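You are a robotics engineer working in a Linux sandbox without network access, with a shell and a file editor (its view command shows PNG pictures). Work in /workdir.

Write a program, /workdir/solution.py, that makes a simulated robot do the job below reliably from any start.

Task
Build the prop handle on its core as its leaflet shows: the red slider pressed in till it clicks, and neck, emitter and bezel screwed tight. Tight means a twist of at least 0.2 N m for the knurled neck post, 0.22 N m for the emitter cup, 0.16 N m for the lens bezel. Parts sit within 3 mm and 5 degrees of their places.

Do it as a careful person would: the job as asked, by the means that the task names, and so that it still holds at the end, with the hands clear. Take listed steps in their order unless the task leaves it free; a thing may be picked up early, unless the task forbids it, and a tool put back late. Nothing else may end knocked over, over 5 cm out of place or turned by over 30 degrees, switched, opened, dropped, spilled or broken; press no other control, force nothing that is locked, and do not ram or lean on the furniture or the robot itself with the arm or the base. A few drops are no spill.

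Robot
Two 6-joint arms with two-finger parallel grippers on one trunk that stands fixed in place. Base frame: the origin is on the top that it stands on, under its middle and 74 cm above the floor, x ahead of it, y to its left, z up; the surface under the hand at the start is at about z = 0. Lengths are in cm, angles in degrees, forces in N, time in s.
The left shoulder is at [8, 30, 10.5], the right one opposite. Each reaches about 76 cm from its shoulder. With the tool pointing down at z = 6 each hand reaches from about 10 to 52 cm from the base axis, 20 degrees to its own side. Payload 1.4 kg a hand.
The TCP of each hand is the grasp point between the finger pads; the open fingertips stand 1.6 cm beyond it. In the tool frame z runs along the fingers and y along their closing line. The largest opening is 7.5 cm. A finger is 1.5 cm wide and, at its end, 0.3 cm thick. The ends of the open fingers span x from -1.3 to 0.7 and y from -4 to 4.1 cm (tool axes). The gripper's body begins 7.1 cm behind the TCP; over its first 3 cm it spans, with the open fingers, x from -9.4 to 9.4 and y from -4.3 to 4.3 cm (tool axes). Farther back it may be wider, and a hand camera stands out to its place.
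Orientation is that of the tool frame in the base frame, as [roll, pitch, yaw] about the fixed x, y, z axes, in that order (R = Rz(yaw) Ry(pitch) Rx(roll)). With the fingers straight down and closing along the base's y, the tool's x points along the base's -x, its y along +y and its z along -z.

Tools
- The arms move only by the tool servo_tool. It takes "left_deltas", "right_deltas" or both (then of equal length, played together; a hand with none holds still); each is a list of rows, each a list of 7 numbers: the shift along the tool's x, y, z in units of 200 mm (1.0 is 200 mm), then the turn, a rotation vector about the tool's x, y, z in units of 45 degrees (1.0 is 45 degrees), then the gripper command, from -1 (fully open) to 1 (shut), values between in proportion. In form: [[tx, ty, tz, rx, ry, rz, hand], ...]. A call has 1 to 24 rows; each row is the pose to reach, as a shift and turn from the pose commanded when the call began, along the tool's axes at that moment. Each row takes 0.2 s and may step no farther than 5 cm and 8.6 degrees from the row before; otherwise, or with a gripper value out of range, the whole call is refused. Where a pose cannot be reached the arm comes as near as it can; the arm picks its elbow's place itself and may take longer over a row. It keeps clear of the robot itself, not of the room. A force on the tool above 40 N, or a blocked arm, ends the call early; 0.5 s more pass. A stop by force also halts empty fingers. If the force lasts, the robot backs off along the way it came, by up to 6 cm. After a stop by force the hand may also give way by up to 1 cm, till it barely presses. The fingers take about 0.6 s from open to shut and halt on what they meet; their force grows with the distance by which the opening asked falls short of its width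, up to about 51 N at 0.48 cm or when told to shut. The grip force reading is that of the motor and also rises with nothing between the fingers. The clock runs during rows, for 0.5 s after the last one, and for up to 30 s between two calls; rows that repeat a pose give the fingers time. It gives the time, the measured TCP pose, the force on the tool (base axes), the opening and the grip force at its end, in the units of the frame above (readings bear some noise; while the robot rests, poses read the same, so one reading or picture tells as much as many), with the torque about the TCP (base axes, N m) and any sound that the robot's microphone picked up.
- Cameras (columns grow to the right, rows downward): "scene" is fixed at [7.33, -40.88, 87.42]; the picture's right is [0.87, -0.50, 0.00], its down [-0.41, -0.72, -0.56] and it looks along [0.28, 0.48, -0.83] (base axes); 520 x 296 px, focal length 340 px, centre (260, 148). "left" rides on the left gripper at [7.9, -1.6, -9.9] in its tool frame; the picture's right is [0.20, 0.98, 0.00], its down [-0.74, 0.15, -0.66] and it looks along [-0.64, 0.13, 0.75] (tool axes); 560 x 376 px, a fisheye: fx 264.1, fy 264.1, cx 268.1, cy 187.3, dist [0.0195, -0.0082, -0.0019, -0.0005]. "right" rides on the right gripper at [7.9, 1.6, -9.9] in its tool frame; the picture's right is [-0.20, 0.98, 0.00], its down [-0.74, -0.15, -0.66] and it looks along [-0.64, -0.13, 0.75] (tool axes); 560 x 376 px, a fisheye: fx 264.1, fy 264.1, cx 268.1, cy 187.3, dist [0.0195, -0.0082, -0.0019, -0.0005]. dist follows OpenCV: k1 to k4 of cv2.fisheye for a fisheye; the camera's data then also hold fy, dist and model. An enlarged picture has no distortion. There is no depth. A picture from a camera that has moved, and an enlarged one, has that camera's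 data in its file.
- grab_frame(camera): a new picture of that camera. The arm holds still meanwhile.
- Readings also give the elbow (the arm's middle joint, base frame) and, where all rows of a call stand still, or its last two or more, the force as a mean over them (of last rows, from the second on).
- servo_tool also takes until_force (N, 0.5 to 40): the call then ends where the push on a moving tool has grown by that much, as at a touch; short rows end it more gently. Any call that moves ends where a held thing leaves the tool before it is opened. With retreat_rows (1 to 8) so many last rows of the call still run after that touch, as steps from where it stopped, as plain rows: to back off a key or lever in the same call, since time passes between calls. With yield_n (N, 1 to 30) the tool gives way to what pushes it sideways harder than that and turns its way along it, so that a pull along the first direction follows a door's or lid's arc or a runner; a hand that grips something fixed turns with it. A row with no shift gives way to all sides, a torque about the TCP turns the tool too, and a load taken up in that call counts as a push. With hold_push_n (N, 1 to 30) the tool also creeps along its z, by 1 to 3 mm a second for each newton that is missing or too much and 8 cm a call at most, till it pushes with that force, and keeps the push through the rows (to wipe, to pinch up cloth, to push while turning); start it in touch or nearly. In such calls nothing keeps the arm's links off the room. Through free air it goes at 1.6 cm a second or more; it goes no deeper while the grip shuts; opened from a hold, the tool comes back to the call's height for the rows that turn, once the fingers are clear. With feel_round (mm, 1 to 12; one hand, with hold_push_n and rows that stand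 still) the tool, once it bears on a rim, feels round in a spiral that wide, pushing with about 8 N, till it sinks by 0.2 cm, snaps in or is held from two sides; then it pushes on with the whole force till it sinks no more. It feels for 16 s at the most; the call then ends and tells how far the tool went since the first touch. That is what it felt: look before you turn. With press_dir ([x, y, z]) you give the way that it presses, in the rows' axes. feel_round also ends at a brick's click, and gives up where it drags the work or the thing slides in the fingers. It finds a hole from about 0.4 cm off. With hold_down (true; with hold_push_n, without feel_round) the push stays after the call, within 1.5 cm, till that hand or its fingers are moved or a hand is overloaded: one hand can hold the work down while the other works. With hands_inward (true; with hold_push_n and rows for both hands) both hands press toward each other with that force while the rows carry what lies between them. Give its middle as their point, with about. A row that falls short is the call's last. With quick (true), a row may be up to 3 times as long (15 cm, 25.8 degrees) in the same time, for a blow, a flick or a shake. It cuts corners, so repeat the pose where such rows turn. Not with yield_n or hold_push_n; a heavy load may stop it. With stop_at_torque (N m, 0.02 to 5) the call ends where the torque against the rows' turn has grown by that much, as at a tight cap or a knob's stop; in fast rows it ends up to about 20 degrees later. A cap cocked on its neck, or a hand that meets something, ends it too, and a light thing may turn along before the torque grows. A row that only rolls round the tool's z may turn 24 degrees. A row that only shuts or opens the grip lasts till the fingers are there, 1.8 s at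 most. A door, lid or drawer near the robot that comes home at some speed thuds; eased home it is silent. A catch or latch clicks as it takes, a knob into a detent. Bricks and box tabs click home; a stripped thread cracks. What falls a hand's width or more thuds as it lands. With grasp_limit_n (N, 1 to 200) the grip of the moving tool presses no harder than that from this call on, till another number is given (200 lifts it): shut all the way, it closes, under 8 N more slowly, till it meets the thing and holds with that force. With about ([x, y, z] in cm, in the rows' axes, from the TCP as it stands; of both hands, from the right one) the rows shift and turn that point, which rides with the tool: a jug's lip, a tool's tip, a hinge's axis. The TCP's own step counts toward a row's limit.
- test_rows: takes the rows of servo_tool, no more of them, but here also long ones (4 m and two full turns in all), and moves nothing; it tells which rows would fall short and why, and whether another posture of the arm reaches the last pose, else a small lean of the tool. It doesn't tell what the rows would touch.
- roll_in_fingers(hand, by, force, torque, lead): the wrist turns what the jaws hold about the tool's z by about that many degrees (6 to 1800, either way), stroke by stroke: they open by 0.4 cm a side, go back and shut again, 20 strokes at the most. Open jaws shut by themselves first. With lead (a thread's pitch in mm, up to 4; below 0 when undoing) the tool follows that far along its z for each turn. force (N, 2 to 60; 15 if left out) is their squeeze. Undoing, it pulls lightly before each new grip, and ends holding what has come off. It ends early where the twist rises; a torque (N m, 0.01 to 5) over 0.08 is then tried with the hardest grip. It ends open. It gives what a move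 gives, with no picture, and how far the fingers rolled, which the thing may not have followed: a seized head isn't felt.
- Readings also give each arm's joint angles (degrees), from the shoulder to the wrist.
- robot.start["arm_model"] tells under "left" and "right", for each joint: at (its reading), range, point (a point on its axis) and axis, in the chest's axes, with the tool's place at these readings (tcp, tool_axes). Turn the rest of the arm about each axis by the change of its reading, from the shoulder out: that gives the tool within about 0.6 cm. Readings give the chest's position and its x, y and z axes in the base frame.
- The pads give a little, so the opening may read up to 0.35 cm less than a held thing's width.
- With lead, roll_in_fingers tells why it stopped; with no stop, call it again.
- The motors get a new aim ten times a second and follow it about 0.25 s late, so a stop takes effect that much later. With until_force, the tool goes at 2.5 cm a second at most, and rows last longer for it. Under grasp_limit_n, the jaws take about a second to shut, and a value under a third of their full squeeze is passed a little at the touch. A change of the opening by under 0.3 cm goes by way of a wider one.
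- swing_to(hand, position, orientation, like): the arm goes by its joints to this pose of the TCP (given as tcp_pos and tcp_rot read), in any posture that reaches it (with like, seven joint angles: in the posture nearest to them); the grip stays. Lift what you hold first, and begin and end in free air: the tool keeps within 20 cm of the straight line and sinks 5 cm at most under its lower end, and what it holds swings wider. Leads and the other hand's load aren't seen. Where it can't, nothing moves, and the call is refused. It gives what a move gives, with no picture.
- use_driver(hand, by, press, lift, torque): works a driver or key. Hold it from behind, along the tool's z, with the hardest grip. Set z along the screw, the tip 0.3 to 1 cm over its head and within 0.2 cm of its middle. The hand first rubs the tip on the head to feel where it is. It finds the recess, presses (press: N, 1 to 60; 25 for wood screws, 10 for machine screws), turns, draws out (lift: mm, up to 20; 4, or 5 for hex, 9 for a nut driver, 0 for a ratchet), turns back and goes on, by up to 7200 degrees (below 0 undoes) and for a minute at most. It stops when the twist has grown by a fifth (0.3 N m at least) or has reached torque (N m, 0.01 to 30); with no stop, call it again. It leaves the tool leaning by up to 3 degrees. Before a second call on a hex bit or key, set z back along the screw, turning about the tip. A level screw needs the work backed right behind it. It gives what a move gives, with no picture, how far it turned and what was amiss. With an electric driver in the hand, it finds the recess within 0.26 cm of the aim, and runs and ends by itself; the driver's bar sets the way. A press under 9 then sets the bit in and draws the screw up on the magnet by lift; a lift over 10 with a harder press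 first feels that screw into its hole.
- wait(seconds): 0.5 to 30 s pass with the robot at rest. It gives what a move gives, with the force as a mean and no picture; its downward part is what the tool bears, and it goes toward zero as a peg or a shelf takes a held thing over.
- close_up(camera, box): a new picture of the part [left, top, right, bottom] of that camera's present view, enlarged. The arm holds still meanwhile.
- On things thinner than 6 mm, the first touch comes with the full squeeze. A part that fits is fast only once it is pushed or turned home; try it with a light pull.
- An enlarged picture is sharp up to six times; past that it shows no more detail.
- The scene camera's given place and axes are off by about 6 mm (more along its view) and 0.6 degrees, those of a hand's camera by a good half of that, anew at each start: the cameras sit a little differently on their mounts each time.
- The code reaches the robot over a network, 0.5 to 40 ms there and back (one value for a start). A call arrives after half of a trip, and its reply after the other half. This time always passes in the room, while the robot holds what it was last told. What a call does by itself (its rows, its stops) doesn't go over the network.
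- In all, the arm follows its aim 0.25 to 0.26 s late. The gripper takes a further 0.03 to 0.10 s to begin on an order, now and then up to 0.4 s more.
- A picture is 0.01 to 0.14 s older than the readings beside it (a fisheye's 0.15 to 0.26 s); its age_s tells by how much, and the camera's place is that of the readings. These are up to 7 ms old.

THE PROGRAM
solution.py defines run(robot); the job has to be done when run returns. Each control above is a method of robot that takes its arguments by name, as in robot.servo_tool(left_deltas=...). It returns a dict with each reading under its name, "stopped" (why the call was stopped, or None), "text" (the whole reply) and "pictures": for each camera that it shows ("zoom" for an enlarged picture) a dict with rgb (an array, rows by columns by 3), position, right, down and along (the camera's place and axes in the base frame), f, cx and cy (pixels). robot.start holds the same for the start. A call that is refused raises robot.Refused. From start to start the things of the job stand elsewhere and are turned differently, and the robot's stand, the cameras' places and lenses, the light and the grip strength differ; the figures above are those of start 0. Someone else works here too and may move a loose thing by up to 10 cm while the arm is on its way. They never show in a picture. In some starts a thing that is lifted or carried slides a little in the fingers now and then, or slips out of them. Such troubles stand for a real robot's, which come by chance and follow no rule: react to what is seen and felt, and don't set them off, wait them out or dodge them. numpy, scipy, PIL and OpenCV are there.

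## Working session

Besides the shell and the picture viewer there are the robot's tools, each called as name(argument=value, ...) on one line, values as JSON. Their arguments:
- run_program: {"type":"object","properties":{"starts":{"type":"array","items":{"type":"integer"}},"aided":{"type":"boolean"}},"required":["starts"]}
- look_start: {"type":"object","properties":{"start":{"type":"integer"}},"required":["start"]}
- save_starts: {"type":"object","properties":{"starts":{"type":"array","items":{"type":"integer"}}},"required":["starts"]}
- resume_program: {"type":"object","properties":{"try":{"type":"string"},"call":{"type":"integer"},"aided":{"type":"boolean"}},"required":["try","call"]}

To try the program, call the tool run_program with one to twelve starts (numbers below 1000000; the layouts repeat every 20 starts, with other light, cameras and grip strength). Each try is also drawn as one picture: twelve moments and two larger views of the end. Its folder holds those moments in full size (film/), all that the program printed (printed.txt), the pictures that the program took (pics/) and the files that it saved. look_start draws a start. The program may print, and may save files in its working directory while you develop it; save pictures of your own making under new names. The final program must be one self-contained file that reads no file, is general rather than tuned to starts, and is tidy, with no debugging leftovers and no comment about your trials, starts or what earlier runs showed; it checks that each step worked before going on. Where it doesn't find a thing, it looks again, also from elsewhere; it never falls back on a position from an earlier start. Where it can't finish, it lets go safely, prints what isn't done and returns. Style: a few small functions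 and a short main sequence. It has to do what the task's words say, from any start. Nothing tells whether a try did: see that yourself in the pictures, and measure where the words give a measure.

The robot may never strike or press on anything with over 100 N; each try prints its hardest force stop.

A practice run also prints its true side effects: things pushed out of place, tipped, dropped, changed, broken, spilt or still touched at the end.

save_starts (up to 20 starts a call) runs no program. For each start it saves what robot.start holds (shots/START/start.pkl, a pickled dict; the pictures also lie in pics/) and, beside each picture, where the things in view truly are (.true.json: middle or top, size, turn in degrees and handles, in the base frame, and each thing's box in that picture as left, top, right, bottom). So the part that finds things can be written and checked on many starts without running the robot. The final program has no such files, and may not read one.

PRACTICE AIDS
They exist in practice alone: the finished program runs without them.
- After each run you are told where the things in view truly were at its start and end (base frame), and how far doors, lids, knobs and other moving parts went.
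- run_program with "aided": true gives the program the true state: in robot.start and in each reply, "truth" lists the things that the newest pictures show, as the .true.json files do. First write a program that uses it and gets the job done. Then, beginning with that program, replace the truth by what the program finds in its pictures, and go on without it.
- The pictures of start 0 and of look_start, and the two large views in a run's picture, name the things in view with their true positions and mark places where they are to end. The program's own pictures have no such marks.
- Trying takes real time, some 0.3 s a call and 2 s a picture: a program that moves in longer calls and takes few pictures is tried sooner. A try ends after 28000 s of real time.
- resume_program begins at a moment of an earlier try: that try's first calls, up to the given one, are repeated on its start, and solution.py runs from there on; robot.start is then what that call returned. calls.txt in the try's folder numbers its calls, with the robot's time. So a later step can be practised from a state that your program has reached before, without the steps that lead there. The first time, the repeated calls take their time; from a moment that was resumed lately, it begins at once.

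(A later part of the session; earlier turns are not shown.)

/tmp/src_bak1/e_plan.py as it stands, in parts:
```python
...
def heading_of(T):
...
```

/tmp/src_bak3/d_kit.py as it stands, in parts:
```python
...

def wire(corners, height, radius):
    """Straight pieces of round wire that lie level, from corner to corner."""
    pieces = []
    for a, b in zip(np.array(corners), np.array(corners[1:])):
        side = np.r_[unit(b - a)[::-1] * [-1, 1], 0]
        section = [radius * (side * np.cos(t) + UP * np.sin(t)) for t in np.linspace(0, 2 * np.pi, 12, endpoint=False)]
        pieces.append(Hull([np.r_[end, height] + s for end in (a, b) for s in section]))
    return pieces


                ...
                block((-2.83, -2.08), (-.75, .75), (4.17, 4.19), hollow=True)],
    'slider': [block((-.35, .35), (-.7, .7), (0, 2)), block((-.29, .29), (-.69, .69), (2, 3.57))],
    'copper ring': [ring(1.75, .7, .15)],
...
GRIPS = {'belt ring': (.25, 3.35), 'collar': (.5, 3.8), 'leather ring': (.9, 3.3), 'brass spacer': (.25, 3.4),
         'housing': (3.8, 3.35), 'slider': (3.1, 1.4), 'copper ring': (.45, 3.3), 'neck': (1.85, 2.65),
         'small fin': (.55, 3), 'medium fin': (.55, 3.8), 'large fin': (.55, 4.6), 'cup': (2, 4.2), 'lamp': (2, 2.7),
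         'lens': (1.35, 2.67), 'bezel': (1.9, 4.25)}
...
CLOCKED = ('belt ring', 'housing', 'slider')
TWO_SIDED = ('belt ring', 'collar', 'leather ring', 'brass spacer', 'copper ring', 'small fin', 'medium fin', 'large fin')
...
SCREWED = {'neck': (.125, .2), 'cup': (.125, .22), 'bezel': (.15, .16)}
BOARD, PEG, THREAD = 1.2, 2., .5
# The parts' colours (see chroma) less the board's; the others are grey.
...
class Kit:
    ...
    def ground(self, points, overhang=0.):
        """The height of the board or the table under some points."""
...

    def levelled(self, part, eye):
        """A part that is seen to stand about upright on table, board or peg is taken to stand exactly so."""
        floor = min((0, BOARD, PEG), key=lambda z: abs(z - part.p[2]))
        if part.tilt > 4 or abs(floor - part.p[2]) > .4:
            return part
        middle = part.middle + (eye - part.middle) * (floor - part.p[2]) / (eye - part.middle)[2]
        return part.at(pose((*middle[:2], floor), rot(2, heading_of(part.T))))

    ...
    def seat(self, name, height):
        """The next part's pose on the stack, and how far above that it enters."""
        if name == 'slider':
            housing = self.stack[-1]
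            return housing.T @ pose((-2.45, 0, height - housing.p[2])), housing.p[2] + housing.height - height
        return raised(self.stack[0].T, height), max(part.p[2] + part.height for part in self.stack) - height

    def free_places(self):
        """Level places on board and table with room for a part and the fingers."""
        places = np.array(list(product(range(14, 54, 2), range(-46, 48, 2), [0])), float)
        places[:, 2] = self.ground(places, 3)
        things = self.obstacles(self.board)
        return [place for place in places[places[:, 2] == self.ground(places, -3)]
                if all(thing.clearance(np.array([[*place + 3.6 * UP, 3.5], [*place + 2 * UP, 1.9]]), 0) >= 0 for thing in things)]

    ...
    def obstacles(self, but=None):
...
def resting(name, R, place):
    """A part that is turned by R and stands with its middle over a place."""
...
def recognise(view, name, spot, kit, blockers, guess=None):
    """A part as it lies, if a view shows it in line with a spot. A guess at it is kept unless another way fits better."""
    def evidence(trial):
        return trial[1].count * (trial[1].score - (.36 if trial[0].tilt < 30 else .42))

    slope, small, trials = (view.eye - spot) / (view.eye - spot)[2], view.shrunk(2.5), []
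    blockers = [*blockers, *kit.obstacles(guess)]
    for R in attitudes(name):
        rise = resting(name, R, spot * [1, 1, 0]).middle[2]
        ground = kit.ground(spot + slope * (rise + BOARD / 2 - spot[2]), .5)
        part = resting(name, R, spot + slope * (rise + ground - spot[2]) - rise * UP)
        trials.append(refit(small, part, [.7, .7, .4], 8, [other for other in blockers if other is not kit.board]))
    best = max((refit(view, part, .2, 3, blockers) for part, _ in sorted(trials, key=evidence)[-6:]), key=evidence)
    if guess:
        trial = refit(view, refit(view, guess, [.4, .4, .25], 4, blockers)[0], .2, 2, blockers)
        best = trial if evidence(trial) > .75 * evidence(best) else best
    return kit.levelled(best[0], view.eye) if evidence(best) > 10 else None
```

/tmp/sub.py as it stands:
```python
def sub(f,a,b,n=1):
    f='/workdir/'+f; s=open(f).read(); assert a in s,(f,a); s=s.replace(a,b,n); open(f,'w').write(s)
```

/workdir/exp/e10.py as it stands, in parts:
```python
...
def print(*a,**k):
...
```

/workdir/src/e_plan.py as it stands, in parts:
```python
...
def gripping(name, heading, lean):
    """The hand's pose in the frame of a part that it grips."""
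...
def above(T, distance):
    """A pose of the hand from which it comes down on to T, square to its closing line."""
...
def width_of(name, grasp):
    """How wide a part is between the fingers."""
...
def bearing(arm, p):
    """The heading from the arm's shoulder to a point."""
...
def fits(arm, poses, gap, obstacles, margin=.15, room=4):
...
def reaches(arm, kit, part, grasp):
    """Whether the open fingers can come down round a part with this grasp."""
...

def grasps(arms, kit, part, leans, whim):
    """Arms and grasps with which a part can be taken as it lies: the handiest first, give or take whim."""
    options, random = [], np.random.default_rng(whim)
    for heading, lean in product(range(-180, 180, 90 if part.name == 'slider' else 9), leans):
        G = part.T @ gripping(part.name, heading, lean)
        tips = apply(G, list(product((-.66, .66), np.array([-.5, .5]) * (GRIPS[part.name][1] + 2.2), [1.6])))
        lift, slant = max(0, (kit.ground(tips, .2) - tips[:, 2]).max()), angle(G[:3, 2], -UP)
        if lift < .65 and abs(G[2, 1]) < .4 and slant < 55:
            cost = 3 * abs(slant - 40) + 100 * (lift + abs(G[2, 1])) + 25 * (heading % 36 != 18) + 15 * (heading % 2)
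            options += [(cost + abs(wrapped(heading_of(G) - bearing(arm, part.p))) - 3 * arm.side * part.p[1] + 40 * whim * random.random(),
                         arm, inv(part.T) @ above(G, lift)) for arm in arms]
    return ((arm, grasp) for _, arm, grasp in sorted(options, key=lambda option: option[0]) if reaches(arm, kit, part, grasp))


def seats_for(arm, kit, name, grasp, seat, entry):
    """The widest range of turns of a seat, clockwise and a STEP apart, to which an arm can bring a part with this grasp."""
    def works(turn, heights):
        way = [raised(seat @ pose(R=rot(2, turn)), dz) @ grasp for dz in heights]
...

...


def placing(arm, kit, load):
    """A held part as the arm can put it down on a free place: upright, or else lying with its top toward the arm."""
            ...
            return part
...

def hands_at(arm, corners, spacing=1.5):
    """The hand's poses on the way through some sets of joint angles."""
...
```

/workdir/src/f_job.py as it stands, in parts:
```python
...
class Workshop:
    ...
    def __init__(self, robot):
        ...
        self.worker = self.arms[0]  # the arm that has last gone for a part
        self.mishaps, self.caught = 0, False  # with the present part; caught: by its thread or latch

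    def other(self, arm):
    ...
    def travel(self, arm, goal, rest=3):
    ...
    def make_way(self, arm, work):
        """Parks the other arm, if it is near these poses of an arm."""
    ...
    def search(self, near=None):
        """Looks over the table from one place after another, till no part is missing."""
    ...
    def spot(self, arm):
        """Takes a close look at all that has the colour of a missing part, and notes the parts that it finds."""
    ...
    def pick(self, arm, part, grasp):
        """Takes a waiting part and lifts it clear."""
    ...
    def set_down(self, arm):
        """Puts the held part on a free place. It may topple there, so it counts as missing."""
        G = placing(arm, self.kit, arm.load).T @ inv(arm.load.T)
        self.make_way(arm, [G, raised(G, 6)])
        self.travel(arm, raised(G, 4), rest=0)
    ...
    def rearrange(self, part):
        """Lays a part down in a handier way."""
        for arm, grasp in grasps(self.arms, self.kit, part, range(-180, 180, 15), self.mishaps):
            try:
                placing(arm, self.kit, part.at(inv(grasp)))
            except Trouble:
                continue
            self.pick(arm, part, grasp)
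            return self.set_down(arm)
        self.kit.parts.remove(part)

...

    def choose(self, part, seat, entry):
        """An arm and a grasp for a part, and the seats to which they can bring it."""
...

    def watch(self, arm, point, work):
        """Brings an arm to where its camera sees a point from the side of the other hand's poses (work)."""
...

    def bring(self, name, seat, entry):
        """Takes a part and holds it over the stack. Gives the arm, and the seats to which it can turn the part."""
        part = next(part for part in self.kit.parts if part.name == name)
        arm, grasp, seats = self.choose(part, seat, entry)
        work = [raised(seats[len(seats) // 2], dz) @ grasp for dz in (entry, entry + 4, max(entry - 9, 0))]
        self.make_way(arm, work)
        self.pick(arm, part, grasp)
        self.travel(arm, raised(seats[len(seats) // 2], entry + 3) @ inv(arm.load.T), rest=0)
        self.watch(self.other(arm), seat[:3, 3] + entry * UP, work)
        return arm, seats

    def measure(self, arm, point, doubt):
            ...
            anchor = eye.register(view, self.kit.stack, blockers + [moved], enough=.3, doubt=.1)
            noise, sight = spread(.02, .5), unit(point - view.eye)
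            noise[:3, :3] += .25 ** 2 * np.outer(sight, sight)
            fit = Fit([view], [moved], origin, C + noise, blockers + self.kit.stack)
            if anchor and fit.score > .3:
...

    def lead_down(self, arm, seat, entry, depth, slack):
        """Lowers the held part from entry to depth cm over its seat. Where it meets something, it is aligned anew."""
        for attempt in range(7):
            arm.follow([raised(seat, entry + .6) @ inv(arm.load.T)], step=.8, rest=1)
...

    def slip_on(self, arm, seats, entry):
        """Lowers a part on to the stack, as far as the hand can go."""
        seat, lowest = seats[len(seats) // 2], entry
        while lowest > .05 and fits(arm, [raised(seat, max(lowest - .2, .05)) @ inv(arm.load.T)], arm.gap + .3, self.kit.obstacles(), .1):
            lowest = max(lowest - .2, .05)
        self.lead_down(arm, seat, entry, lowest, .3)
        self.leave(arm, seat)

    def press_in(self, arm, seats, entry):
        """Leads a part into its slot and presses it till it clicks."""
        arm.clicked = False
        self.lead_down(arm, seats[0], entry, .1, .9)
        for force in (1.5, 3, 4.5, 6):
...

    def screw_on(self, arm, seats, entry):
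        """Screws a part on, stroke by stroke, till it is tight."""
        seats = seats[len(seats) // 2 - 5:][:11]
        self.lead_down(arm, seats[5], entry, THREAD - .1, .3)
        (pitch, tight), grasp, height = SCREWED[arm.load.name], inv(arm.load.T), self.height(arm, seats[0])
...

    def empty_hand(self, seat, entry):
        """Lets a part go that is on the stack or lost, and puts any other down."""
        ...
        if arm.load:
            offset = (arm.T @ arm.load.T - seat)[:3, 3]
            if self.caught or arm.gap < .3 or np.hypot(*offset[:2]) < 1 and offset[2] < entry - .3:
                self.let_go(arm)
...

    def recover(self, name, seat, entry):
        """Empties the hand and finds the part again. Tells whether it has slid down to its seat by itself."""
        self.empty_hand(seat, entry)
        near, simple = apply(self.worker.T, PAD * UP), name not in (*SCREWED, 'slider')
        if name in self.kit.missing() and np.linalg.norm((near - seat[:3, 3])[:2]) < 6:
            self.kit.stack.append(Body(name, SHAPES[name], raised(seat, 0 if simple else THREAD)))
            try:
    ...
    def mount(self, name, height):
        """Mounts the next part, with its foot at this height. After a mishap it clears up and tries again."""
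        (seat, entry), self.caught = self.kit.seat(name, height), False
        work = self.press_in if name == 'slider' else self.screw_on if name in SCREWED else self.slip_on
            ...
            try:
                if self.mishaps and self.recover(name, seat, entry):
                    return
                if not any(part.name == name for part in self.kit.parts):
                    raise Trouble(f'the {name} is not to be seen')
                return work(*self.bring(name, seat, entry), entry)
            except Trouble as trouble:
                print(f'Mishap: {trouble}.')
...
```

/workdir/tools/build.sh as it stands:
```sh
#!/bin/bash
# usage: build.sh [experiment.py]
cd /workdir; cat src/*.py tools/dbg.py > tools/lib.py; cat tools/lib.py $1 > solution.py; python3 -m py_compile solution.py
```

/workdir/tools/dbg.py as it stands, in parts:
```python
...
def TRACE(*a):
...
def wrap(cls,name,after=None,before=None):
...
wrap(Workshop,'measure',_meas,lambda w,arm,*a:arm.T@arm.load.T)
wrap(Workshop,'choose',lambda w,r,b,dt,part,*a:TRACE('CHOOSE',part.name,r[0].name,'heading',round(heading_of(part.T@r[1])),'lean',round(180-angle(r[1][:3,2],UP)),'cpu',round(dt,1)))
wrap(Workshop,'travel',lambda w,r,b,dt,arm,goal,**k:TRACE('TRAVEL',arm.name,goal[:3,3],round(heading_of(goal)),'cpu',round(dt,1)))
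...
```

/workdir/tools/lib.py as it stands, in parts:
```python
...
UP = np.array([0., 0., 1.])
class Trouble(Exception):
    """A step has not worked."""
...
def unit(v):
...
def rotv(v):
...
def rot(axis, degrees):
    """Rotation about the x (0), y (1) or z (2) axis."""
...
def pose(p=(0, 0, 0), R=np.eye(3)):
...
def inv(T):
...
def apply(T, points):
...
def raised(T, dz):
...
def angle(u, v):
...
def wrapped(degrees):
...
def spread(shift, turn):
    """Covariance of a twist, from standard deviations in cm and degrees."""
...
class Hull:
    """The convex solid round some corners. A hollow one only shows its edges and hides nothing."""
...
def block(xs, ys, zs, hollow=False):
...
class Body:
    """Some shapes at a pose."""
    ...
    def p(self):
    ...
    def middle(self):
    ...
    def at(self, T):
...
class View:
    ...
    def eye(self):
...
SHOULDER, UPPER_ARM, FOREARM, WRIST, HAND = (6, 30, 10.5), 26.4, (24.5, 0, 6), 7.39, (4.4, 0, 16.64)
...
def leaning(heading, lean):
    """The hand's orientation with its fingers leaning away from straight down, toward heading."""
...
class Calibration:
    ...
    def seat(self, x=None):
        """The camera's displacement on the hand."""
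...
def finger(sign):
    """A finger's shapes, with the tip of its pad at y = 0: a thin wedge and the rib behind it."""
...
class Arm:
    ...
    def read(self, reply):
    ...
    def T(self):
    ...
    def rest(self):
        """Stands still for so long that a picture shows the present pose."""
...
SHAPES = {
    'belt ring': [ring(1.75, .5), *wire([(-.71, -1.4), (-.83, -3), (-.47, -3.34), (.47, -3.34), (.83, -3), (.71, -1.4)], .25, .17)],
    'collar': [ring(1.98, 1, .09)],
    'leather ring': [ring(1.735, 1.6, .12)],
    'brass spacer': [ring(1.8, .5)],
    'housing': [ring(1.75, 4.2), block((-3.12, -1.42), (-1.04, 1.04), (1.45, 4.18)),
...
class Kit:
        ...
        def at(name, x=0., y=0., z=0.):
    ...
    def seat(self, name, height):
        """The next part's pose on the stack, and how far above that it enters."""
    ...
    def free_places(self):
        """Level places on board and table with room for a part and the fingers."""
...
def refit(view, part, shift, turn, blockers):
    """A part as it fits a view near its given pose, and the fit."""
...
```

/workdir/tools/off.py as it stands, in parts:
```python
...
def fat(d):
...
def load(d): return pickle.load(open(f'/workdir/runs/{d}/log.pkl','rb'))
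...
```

```bash
cd /workdir && export OMP_NUM_THREADS=1 OPENBLAS_NUM_THREADS=1; cat > /tmp/e.py <<'EOF'
import sys; sys.path.insert(0,'/tmp')
from sub import sub
# slider model, noise
sub('src/d_kit.py','''def wire(corners''','''def bar(x, y, foot, top, chamfer):
    """A block of these half sizes with bevelled edges, and a chamfer at its foot."""
    levels = (foot, chamfer), (foot + chamfer, 0), (top - .02, 0), (top, .02)
    return Hull([(sx * (x - inset - bevel), sy * (y - inset - .02 + bevel), z)
                 for z, inset in levels for bevel, sx, sy in product((0, .02), (-1, 1), (-1, 1))])


def wire(corners''')
sub('src/d_kit.py',"[block((-.35, .35), (-.7, .7), (0, 2)), block((-.29, .29), (-.69, .69), (2, 3.57))]","[bar(.34, .7, .05, 2, .1), bar(.31, .69, 2, 3.6, .02)]")
sub('src/f_job.py','''            noise, sight = spread(.02, .5), unit(point - view.eye)
            noise[:3, :3] += .25 ** 2 * np.outer(sight, sight)
''','''            sight = unit(point - view.eye)
            depth, nod = np.r_[.25 * sight, 0, 0, 0], np.r_[0, 0, 0, np.radians(2) * unit(np.cross(sight, UP))]
            noise = spread(.02, .5) + np.outer(depth, depth) + np.outer(nod, nod)
''')
# pre-turn, floor
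sub('src/d_kit.py','''BOARD, PEG, THREAD = 1.2, 2., .5''','''# Tightening the neck and the cup drags the rings under them clockwise, so these go on turned back by as many degrees.
DRAG = {'belt ring': 1, 'housing': 7}
BOARD, PEG, HOLDER, THREAD = 1.2, 2., 3.1, .5''')
sub('src/d_kit.py','''        return raised(self.stack[0].T, height), max(part.p[2] + part.height for part in self.stack) - height
''','''        top = max(part.p[2] + part.height for part in self.stack)
        return self.stack[0].T @ pose(height * UP, rot(2, DRAG.get(name, 0))), top - height
''')
sub('src/d_kit.py','''    def levelled(self, part, eye):''','''    def floor(self, point, overhang):
        """The same under one point, unless that is over the core's holder."""
        return HOLDER if np.linalg.norm((point - self.holder.p)[:2]) < 4 + overhang else self.ground(point, overhang)

    def levelled(self, part, eye):''')
sub('src/d_kit.py',"ground = kit.ground(spot + slope * (rise + BOARD / 2 - spot[2]), .5)","ground = kit.floor(spot + slope * (rise + BOARD / 2 - spot[2]), .5)")
sub('src/d_kit.py',"range(14, 54, 2), range(-46, 48, 2)","range(14, 54, 3), range(-45, 48, 3)")
s=open('/workdir/src/e_plan.py').read()
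a,b=s.index('def grasps('),s.index('def seats_for(')
s=s[:a]+'''def grasps(arms, kit, part, leans, best_slant, whim):
    """Arms and grasps with which a part can be taken as it lies: the handiest first, give or take whim."""
    options, random = [], np.random.default_rng(whim)
    for heading, lean in product(range(-180, 180, 90 if part.name == 'slider' else 9), leans):
        G = part.T @ gripping(part.name, heading, lean)
        tips = apply(G, list(product((-.66, .66), np.array([-.5, .5]) * (GRIPS[part.name][1] + 2.2), [1.6])))
        lift, slant = max(0, *(kit.floor(tip, .2) - tip[2] for tip in tips)), angle(G[:3, 2], -UP)
        if lift < .65 and abs(G[2, 1]) < .4 and slant < 62:
            cost = 3 * abs(slant - best_slant) + 100 * (lift + abs(G[2, 1])) + 25 * (heading % 36 != 18) + 15 * (heading % 2)
            for arm in arms:
                effort = abs(wrapped(heading_of(G) - bearing(arm, part.p))) - 3 * arm.side * part.p[1]
                options.append((cost + effort + 40 * whim * random.random(), arm, inv(part.T) @ above(G, lift)))
    return ((arm, grasp) for _, arm, grasp in sorted(options, key=lambda option: option[0]) if reaches(arm, kit, part, grasp))


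'''+s[b:]
a,b=s.index('def placing('),s.index('def hands_at(')
s=s[:a]+'''def plan(arms, kit, part, seat, entry, whim):
    """An arm and a grasp that take a part as it lies and bring it to its seat, and the seats that they reach; or None."""
    on_core, hopeless = np.linalg.norm((part.p - kit.stack[0].p)[:2]) < 1, set()
    for arm, grasp in grasps(arms, kit, part, range(25, 65, 5), 55 if on_core else 40, whim):
        kind = arm.name, *np.round(grasp[0 if part.name in CLOCKED else 2, :3], 3)
        seats = [] if kind in hopeless else seats_for(arm, kit, part.name, grasp, seat, entry)
        if len(seats) > (10 if part.name in SCREWED else 0 if part.name in CLOCKED else 3):
            return arm, grasp, seats
        hopeless.add(kind)
    return None


def placings(arm, kit, load, places, whim, anyhow=False):
    """A held part as the arm can put it down, once for each place: upright, else lying with its top toward the arm, else anyhow."""
    options, grasp, random, done = [], inv(load.T), np.random.default_rng(whim), set()
    for i, place in enumerate(places):
        toward, distance = bearing(arm, place), np.linalg.norm(place[:2] - (SHOULDER[0], SHOULDER[1] * arm.side))
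        for turn, lean in product(range(-90, 91, 30), (0, 15, 30, 45)) if 24 < distance < 44 else ():
            R = leaning(toward + turn, lean) @ load.T[:3, :3]
            tilt, cost = angle(R[:, 2], UP), .2 * abs(turn) + abs(distance - 35) + 5 * whim * random.random()
            if tilt < (50 if load.name in TWO_SIDED else 25) and load.name != 'slider':
                options.append((cost + tilt, i, R))
            elif abs(tilt - 90) < 15 and load.name not in TWO_SIDED:
                options.append((cost + 60 + abs(tilt - 90) + angle(-R[:, 2], rot(2, toward)[:, 0]), i, R))
            elif anyhow:
                options.append((cost + 300, i, R))
    for _, i, R in sorted(options, key=lambda option: option[0]):
        part = None if i in done else resting(load.name, R, places[i])
        if part and fits(arm, [raised(part.T, dz) @ grasp for dz in (.5, 4)], width_of(load.name, grasp) + 1.2, kit.obstacles(), .1):
            done.add(i)
            yield part


def settled(part, kit):
    """How a part that is put down a little aslant will come to rest."""
    axis = part.T[:3, 2]
    turn = np.cross(axis, np.sign(axis[2]) * UP if abs(axis[2]) > .6 else unit(axis * [1, 1, 0]))
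    return resting(part.name, rotv(unit(turn) * np.arcsin(np.linalg.norm(turn))) @ part.T[:3, :3],
                   np.r_[part.middle[:2], kit.ground(part.middle)])


'''+s[b:]
open('/workdir/src/e_plan.py','w').write(s)
EOF
python3 /tmp/e.py; sed -n '/def ground/,/def levelled/p' src/d_kit.py
```

```text
    def ground(self, points, overhang=0.):
        """The height of the board or the table under some points."""
        return BOARD * (self.board.shapes[0].distance(points * [1, 1, 0] - self.board.p + BOARD / 2 * UP) < overhang)

    def floor(self, point, overhang):
        """The same under one point, unless that is over the core's holder."""
        return HOLDER if np.linalg.norm((point - self.holder.p)[:2]) < 4 + overhang else self.ground(point, overhang)

    def levelled(self, part, eye):
```

```bash
cd /workdir && export OMP_NUM_THREADS=1 OPENBLAS_NUM_THREADS=1; cat > /tmp/e.py <<'EOF'
import sys; sys.path.insert(0,'/tmp')
from sub import sub
f='src/f_job.py'
sub(f,'''        self.mishaps, self.caught = 0, False  # with the present part; caught: by its thread or latch
''','''        self.seat, self.entry = np.eye(4), 0.  # where the present part belongs, and how far above that it enters
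        self.mishaps, self.caught = 0, False  # how many it has had, and whether its thread or latch has taken it
''')
sub(f,'''        G = placing(arm, self.kit, arm.load).T @ inv(arm.load.T)
''','''        ways = list(placings(arm, self.kit, arm.load, self.kit.free_places(), self.mishaps, anyhow=True))
        if not ways:
            raise Trouble(f'there is no place to put the {arm.load.name} down')
        G = next((part for part in ways[:30] if self.plan(settled(part, self.kit))), ways[0]).T @ inv(arm.load.T)
''')
sub(f,'''        for arm, grasp in grasps(self.arms, self.kit, part, range(-180, 180, 15), self.mishaps):
            try:
                placing(arm, self.kit, part.at(inv(grasp)))
            except Trouble:
                continue
            self.pick(arm, part, grasp)
            return self.set_down(arm)
''','''        places = self.kit.free_places()
        for arm, grasp in grasps(self.arms, self.kit, part, range(-180, 180, 15), 45 if part.tilt > 135 else 0, self.mishaps):
            if any(placings(arm, self.kit, part.at(inv(grasp)), places, 0)):
                self.pick(arm, part, grasp)
                return self.set_down(arm)
''')
s=open('/workdir/'+f).read()
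a,b=s.index('    def choose('),s.index('    def watch(')
s=s[:a]+'''    def plan(self, part):
        return plan(self.arms, self.kit, part, self.seat, self.entry, self.mishaps)

'''+s[b:]
open('/workdir/'+f,'w').write(s)
sub(f,'''    def bring(self, name, seat, entry):
        """Takes a part and holds it over the stack. Gives the arm, and the seats to which it can turn the part."""
        part = next(part for part in self.kit.parts if part.name == name)
        arm, grasp, seats = self.choose(part, seat, entry)
        work = [raised(seats[len(seats) // 2], dz) @ grasp for dz in (entry, entry + 4, max(entry - 9, 0))]
        self.make_way(arm, work)
        self.pick(arm, part, grasp)
        self.travel(arm, raised(seats[len(seats) // 2], entry + 3) @ inv(arm.load.T), rest=0)
        self.watch(self.other(arm), seat[:3, 3] + entry * UP, work)
''','''    def bring(self, name):
        """Takes a part and holds it over the stack. Gives the arm, and the seats to which it can turn the part."""
        part = next((part for part in self.kit.parts if part.name == name), None)
        if part is None:
            raise Trouble(f'the {name} is not to be seen')
        way = self.plan(part)
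        if way is None:
            self.rearrange(part)
            raise Trouble(f'no grasp fits the {name} as it lay')
        arm, grasp, seats = way
        start = raised(seats[len(seats) // 2], self.entry)
        work = [raised(start, dz) @ grasp for dz in (0, 4, -min(9, self.entry))]
        self.make_way(arm, work)
        self.pick(arm, part, grasp)
        self.travel(arm, raised(start, 2.5) @ inv(arm.load.T), rest=0)
        self.watch(self.other(arm), start[:3, 3], work)
''')
sub(f,'''    def lead_down(self, arm, seat, entry, depth, slack):
        """Lowers the held part from entry to depth cm over its seat. Where it meets something, it is aligned anew."""
''','''    def lead_down(self, arm, seat, depth, slack):
        """Lowers the held part to depth cm over its seat. Where it meets something, it is aligned anew."""
        entry = self.entry
''')
sub(f,"def slip_on(self, arm, seats, entry):","def slip_on(self, arm, seats):")
sub(f,"seat, lowest = seats[len(seats) // 2], entry","seat, lowest = seats[len(seats) // 2], self.entry")
sub(f,"self.lead_down(arm, seat, entry, lowest, .3)","self.lead_down(arm, seat, lowest, .3)")
sub(f,"def press_in(self, arm, seats, entry):","def press_in(self, arm, seats):")
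sub(f,"self.lead_down(arm, seats[0], entry, .1, .9)","self.lead_down(arm, seats[0], .1, .9)")
sub(f,"def screw_on(self, arm, seats, entry):","def screw_on(self, arm, seats):")
sub(f,"self.lead_down(arm, seats[5], entry, THREAD - .1, .3)","self.lead_down(arm, seats[5], THREAD - .1, .3)")
sub(f,"def empty_hand(self, seat, entry):","def empty_hand(self):")
sub(f,"offset = (arm.T @ arm.load.T - seat)[:3, 3]","offset = (arm.T @ arm.load.T - self.seat)[:3, 3]")
sub(f,"offset[2] < entry - .3:","offset[2] < self.entry - .3:")
sub(f,"def recover(self, name, seat, entry):","def recover(self, name):")
sub(f,"self.empty_hand(seat, entry)","self.empty_hand()",2)
sub(f,"np.linalg.norm((near - seat[:3, 3])[:2]) < 6","np.linalg.norm((near - self.seat[:3, 3])[:2]) < 6")
sub(f,"raised(seat, 0 if simple else THREAD)","raised(self.seat, 0 if simple else THREAD)")
sub(f,"(seat, entry), self.caught = self.kit.seat(name, height), False","(self.seat, self.entry), self.caught = self.kit.seat(name, height), False")
sub(f,'''                if self.mishaps and self.recover(name, seat, entry):
                    return
                if not any(part.name == name for part in self.kit.parts):
                    raise Trouble(f'the {name} is not to be seen')
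                return work(*self.bring(name, seat, entry), entry)
''','''                if not (self.mishaps and self.recover(name)):
                    work(*self.bring(name))
                return
''')
sub('tools/dbg.py',"wrap(Workshop,'choose',lambda w,r,b,dt,part,*a:TRACE('CHOOSE',part.name,r[0].name,","wrap(Workshop,'plan',lambda w,r,b,dt,part,*a:TRACE('NOPLAN',part.name,part.p,round(dt,1)) if r is None else TRACE('CHOOSE',part.name,r[0].name,")
EOF
python3 /tmp/e.py; tools/build.sh exp/e10.py; cat > /tmp/y1.py <<'EOF'
import sys,re; sys.path.insert(0,'/workdir/tools')
from off import *
def B(l): return [Body(n,finger(s) if n=='finger' else SHAPES[n],T) for (n,T),s in zip(l,[-1,1]*99)]
for r in sorted(glob.glob('/workdir/runs/02[4-9]*')+glob.glob('/workdir/runs/03*')):
    if not os.path.exists(r+'/trace.txt'): continue
    L=open(r+'/trace.txt').read().split('\n')
    for i,l in enumerate(L):
        m=re.search(r'SEAT (belt ring|housing) .*\], (-?[\d.]+), \d+\)',l)
        if not m: continue
        k=[x for x in L[i-3:i] if re.search(r'fit \d+ '+m[1],x)]
        if not k: continue
        n=int(re.search(r'fit (\d+)',k[-1])[1]); d=pickle.load(open(f'{r}/fits/{n:03d}.pkl','rb')); v=fat(d['views'][0]); p=B(d['bodies'])[0]; bl=B(d['blockers'])
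        out=[]
        for turn in range(-12,13,4):
            seen,fit=refit(v,p.at(p.T@pose(R=rot(2,turn))),[.06,.06,.15],[.5,.5,4],bl); out.append((round(fit.score,2),round(heading_of(seen.T),1),round(np.degrees(np.sqrt(np.linalg.inv(fit.information+fit.stiffness)[5,5])),2)))
        print(r[14:],n,m[1],'truth',float(m[2])+90,'old',round(np.degrees(d['x'][5]),1),round(d['score'],2),'new',max(out),[o[:2] for o in out if abs(o[1]-max(out)[1])>1.5][:3])
EOF
python3 /tmp/y1.py | sed 's/np.float64//g'
```

```text
027_start20 30 belt ring truth 0.0 old 0.3 0.82 new ((0.82), (0.3), (0.23)) [((0.69), (-9.0)), ((0.69), (-8.9)), ((0.71), (-4.6))]
027_start20 118 housing truth 1.0 old 0.2 0.73 new ((0.74), (0.2), (0.08)) [((0.53), (-9.8)), ((0.56), (-5.3)), ((0.54), (-4.6))]
027_start22 29 belt ring truth 1.0 old 1.0 0.83 new ((0.83), (1.0), (0.23)) [((0.68), (-9.6)), ((0.71), (-8.2)), ((0.72), (-4.0))]
027_start33 38 belt ring truth 0.0 old 0.2 0.79 new ((0.79), (0.2), (0.23)) [((0.66), (-9.1)), ((0.66), (-8.9)), ((0.71), (8.2))]
027_start33 182 housing truth 0.0 old -0.9 0.54 new ((0.62), (0.7), (0.09)) [((0.44), (-12.5)), ((0.54), (-3.9)), ((0.58), (-2.2))]
028_start20 32 belt ring truth -1.0 old -0.4 0.82 new ((0.82), (-0.4), (0.23)) [((0.69), (-9.9)), ((0.7), (-9.5)), ((0.71), (-5.6))]
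028_start20 128 housing truth 0.0 old 1.1 0.68 new ((0.73), (-0.3), (0.08)) [((0.53), (-5.6)), ((0.57), (-4.9)), ((0.57), (-4.9))]
028_start21 46 belt ring truth -1.0 old -1.3 0.82 new ((0.82), (-1.3), (0.24)) [((0.69), (-10.8)), ((0.69), (-10.4)), ((0.77), (0.7))]
028_start21 150 housing truth 0.0 old -0.4 0.71 new ((0.72), (-0.4), (0.08)) [((0.49), (-7.6)), ((0.5), (-7.6)), ((0.51), (10.9))]
028_start23 45 belt ring truth 1.0 old 0.7 0.82 new ((0.82), (0.7), (0.23)) [((0.68), (-9.6)), ((0.68), (-8.8)), ((0.7), (-4.1))]
028_start23 161 housing truth -1.0 old 0.6 0.64 new ((0.65), (0.7), (0.27)) [((0.51), (-9.5)), ((0.5), (-5.5)), ((0.53), (12.6))]
028_start24 45 belt ring truth 0.0 old 1.5 0.74 new ((0.79), (-0.4), (0.24)) [((0.66), (-9.9)), ((0.67), (-9.6)), ((0.7), (-2.6))]
028_start24 159 housing truth 1.0 old 0.1 0.7 new ((0.69), (0.1), (0.08)) [((0.49), (-9.7)), ((0.52), (-4.5)), ((0.47), (8.6))]
028_start25 49 belt ring truth -1.0 old 1.4 0.77 new ((0.81), (-0.7), (0.24)) [((0.68), (-10.2)), ((0.69), (-8.5)), ((0.72), (-3.2))]
028_start25 147 housing truth 0.0 old -0.2 0.69 new ((0.68), (-0.2), (0.08)) [((0.5), (-9.7)), ((0.5), (-6.9)), ((0.52), (10.2))]
028_start26 41 belt ring truth 0.0 old 0.6 0.81 new ((0.81), (0.6), (0.23)) [((0.67), (-10.1)), ((0.69), (-8.7)), ((0.7), (-4.5))]
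028_start26 121 housing truth -1.0 old 0.3 0.65 new ((0.67), (0.5), (0.29)) [((0.52), (-6.2)), ((0.53), (-6.1)), ((0.52), (12.5))]
028_start27 41 belt ring truth 1.0 old 0.8 0.82 new ((0.82), (0.8), (0.23)) [((0.67), (-10.9)), ((0.7), (-7.5)), ((0.72), (-2.4))]
028_start27 129 housing truth 0.0 old -0.4 0.69 new ((0.69), (-0.4), (0.08)) [((0.5), (-9.6)), ((0.52), (-4.9)), ((0.51), (4.7))]
028_start28 41 belt ring truth -1.0 old -1.4 0.81 new ((0.81), (-1.4), (0.24)) [((0.69), (-11.1)), ((0.69), (-9.7)), ((0.75), (2.1))]
028_start28 155 housing truth 1.0 old -0.0 0.67 new ((0.67), (-0.0), (0.09)) [((0.48), (-7.3)), ((0.5), (-5.0)), ((0.47), (9.8))]
028_start30 28 belt ring truth 0.0 old 0.3 0.82 new ((0.82), (0.3), (0.23)) [((0.68), (-11.1)), ((0.69), (-8.9)), ((0.71), (-4.2))]
028_start30 116 housing truth 1.0 old 0.8 0.71 new ((0.71), (0.8), (0.08)) [((0.51), (-9.2)), ((0.52), (-4.0)), ((0.52), (-4.0))]
028_start31 34 belt ring truth 0.0 old 0.4 0.79 new ((0.79), (0.5), (0.23)) [((0.66), (-9.2)), ((0.66), (-9.0)), ((0.68), (-2.4))]
028_start31 126 housing truth 0.0 old 0.1 0.66 new ((0.66), (0.1), (0.08)) [((0.49), (-9.3)), ((0.52), (-3.8)), ((0.5), (10.0))]
028_start32 33 belt ring truth 1.0 old 1.0 0.76 new ((0.76), (1.0), (0.25)) [((0.64), (-10.5)), ((0.66), (-8.4)), ((0.66), (-6.6))]
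028_start32 141 housing truth 1.0 old 0.0 0.69 new ((0.69), (0.0), (0.09)) [((0.47), (-9.7)), ((0.46), (-6.8)), ((0.48), (11.1))]
028_start35 41 belt ring truth 2.0 old -1.5 0.7 new ((0.79), (2.1), (0.25)) [((0.65), (-12.4)), ((0.68), (-7.3)), ((0.68), (-5.3))]
031_start44 32 belt ring truth -1.0 old -1.0 0.79 new ((0.8), (-1.0), (0.26)) [((0.67), (-11.5)), ((0.67), (-9.8)), ((0.7), (2.5))]
031_start44 124 housing truth 0.0 old 0.1 0.71 new ((0.71), (0.1), (0.08)) [((0.51), (-9.7)), ((0.51), (-5.1)), ((0.51), (10.9))]
031_start46 38 belt ring truth 0.0 old 0.8 0.79 new ((0.8), (0.8), (0.25)) [((0.65), (-12.3)), ((0.67), (-8.3)), ((0.68), (-5.3))]
031_start46 142 housing truth -1.0 old -0.3 0.62 new ((0.63), (-0.3), (0.27)) [((0.49), (-10.1)), ((0.51), (-4.5)), ((0.59), (1.7))]
031_start49 40 belt ring truth 6.0 old -2.9 0.67 new ((0.77), (6.5), (0.25)) [((0.61), (-10.6)), ((0.62), (-7.3)), ((0.66), (-3.2))]
031_start49 132 housing truth 1.0 old 0.3 0.68 new ((0.69), (0.2), (0.08)) [((0.49), (-9.0)), ((0.49), (-6.0)), ((0.5), (9.9))]
031_start53 42 belt ring truth 2.0 old 2.7 0.74 new ((0.74), (2.7), (0.25)) [((0.6), (-12.8)), ((0.63), (-7.2)), ((0.64), (-4.8))]
031_start53 148 housing truth 0.0 old 0.6 0.64 new ((0.63), (0.6), (0.09)) [((0.45), (-9.7)), ((0.54), (-3.7)), ((0.61), (-2.2))]
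```

```bash
cd /workdir && export OMP_NUM_THREADS=1 OPENBLAS_NUM_THREADS=1; sed -i 's/range(-12,13,4)/range(-180,180,4)/; s/out.append((round(fit.score,2),/out.append((round(fit.count*(fit.score-.4)),round(fit.score,2),/; s/\[o\[:2\] for o in out if abs(o\[1\]-max(out)\[1\])>1.5\]\[:3\]/sorted([o[:3] for o in out if abs(o[2]-max(out)[2])>1.5])[-2:]/' /tmp/y1.py; time python3 /tmp/y1.py | sed 's/np.float64//g'
```

```text
027_start20 30 belt ring truth 0.0 old 0.3 0.82 new (231, (0.82), (0.3), (0.23)) [(183, (0.74), (7.9)), (190, (0.75), (3.9))]
027_start20 118 housing truth 1.0 old 0.2 0.73 new (353, (0.74), (0.2), (0.08)) [(169, (0.59), (149.1)), (177, (0.56), (-5.3))]
027_start22 29 belt ring truth 1.0 old 1.0 0.83 new (243, (0.83), (1.0), (0.23)) [(194, (0.76), (8.6)), (194, (0.76), (10.5))]
027_start33 38 belt ring truth 0.0 old 0.2 0.79 new (231, (0.79), (0.2), (0.23)) [(174, (0.71), (10.2)), (177, (0.71), (8.2))]
027_start33 182 housing truth 0.0 old -0.9 0.54 new (236, (0.62), (0.7), (0.09)) [(152, (0.54), (-3.9)), (195, (0.58), (-2.2))]
028_start20 32 belt ring truth -1.0 old -0.4 0.82 new (233, (0.82), (-0.4), (0.23)) [(184, (0.75), (8.8)), (202, (0.77), (1.4))]
028_start20 128 housing truth 0.0 old 1.1 0.68 new (345, (0.73), (-0.3), (0.08)) [(184, (0.57), (-4.9)), (189, (0.57), (-4.9))]
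028_start21 46 belt ring truth -1.0 old -1.3 0.82 new (239, (0.82), (-1.3), (0.24)) [(192, (0.75), (8.8)), (208, (0.77), (0.7))]
028_start21 150 housing truth 0.0 old -0.4 0.71 new (332, (0.72), (-0.4), (0.08)) [(141, (0.56), (172.5)), (149, (0.57), (172.4))]
028_start23 45 belt ring truth 1.0 old 0.7 0.82 new (238, (0.82), (0.7), (0.23)) [(186, (0.74), (10.2)), (205, (0.77), (2.5))]
028_start23 161 housing truth -1.0 old 0.6 0.64 new (254, (0.65), (0.7), (0.27)) [(123, (0.54), (81.8)), (127, (0.53), (12.6))]
028_start24 45 belt ring truth 0.0 old 1.5 0.74 new (223, (0.79), (-0.4), (0.24)) [(180, (0.73), (7.4)), (188, (0.74), (3.5))]
028_start24 159 housing truth 1.0 old 0.1 0.7 new (318, (0.69), (0.1), (0.08)) [(158, (0.58), (171.2)), (163, (0.59), (171.2))]
028_start25 49 belt ring truth -1.0 old 1.4 0.77 new (234, (0.81), (-0.7), (0.24)) [(187, (0.74), (7.1)), (190, (0.74), (2.5))]
028_start25 147 housing truth 0.0 old -0.2 0.69 new (301, (0.68), (-0.2), (0.08)) [(143, (0.57), (175.7)), (145, (0.57), (175.7))]
028_start26 41 belt ring truth 0.0 old 0.6 0.81 new (224, (0.81), (0.6), (0.23)) [(176, (0.74), (9.5)), (181, (0.75), (7.8))]
028_start26 121 housing truth -1.0 old 0.3 0.65 new (253, (0.67), (0.5), (0.29)) [(141, (0.56), (115.8)), (150, (0.58), (115.9))]
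028_start27 41 belt ring truth 1.0 old 0.8 0.82 new (238, (0.82), (0.8), (0.23)) [(192, (0.75), (8.6)), (213, (0.78), (2.8))]
028_start27 129 housing truth 0.0 old -0.4 0.69 new (318, (0.69), (-0.4), (0.08)) [(150, (0.54), (9.0)), (155, (0.58), (173.2))]
028_start28 41 belt ring truth -1.0 old -1.4 0.81 new (235, (0.81), (-1.4), (0.24)) [(198, (0.75), (2.1)), (199, (0.76), (7.8))]
028_start28 155 housing truth 1.0 old -0.0 0.67 new (291, (0.67), (-0.0), (0.08)) [(157, (0.59), (173.7)), (158, (0.59), (173.7))]
028_start30 28 belt ring truth 0.0 old 0.3 0.82 new (238, (0.82), (0.3), (0.23)) [(191, (0.75), (7.7)), (195, (0.75), (3.9))]
028_start30 116 housing truth 1.0 old 0.8 0.71 new (324, (0.71), (0.8), (0.08)) [(158, (0.58), (171.2)), (163, (0.59), (171.1))]
028_start31 34 belt ring truth 0.0 old 0.4 0.79 new (221, (0.79), (0.4), (0.23)) [(174, (0.72), (8.0)), (176, (0.73), (10.0))]
028_start31 126 housing truth 0.0 old 0.1 0.66 new (279, (0.66), (0.1), (0.08)) [(132, (0.52), (-3.8)), (135, (0.55), (173.4))]
028_start32 33 belt ring truth 1.0 old 1.0 0.76 new (206, (0.76), (1.0), (0.25)) [(173, (0.72), (10.8)), (184, (0.73), (3.1))]
028_start32 141 housing truth 1.0 old 0.0 0.69 new (306, (0.69), (0.0), (0.09)) [(131, (0.55), (177.2)), (135, (0.56), (170.3))]
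028_start35 41 belt ring truth 2.0 old -1.5 0.7 new (220, (0.79), (2.1), (0.25)) [(185, (0.74), (10.7)), (187, (0.74), (11.4))]
031_start44 32 belt ring truth -1.0 old -1.0 0.79 new (245, (0.8), (-1.0), (0.26)) [(176, (0.69), (8.6)), (184, (0.7), (2.5))]
031_start44 124 housing truth 0.0 old 0.1 0.71 new (327, (0.71), (0.1), (0.08)) [(163, (0.59), (176.7)), (167, (0.59), (176.7))]
031_start46 38 belt ring truth 0.0 old 0.8 0.79 new (240, (0.8), (0.8), (0.25)) [(172, (0.69), (10.0)), (182, (0.7), (3.5))]
031_start46 142 housing truth -1.0 old -0.3 0.62 new (221, (0.63), (-0.3), (0.27)) [(114, (0.51), (-4.5)), (186, (0.59), (1.7))]
031_start49 40 belt ring truth 6.0 old -2.9 0.67 new (222, (0.77), (6.5), (0.25)) [(167, (0.69), (15.4)), (169, (0.69), (9.6))]
031_start49 132 housing truth 1.0 old 0.3 0.68 new (308, (0.69), (0.2), (0.08)) [(150, (0.58), (172.0)), (153, (0.58), (172.0))]
031_start53 42 belt ring truth 2.0 old 2.7 0.74 new (203, (0.74), (2.7), (0.25)) [(150, (0.65), (5.8)), (156, (0.66), (5.0))]
031_start53 148 housing truth 0.0 old 0.6 0.64 new (238, (0.63), (0.6), (0.09)) [(143, (0.54), (-3.7)), (220, (0.61), (-2.2))]
real	8m37.882s
user	8m1.835s
sys	0m0.693s
```

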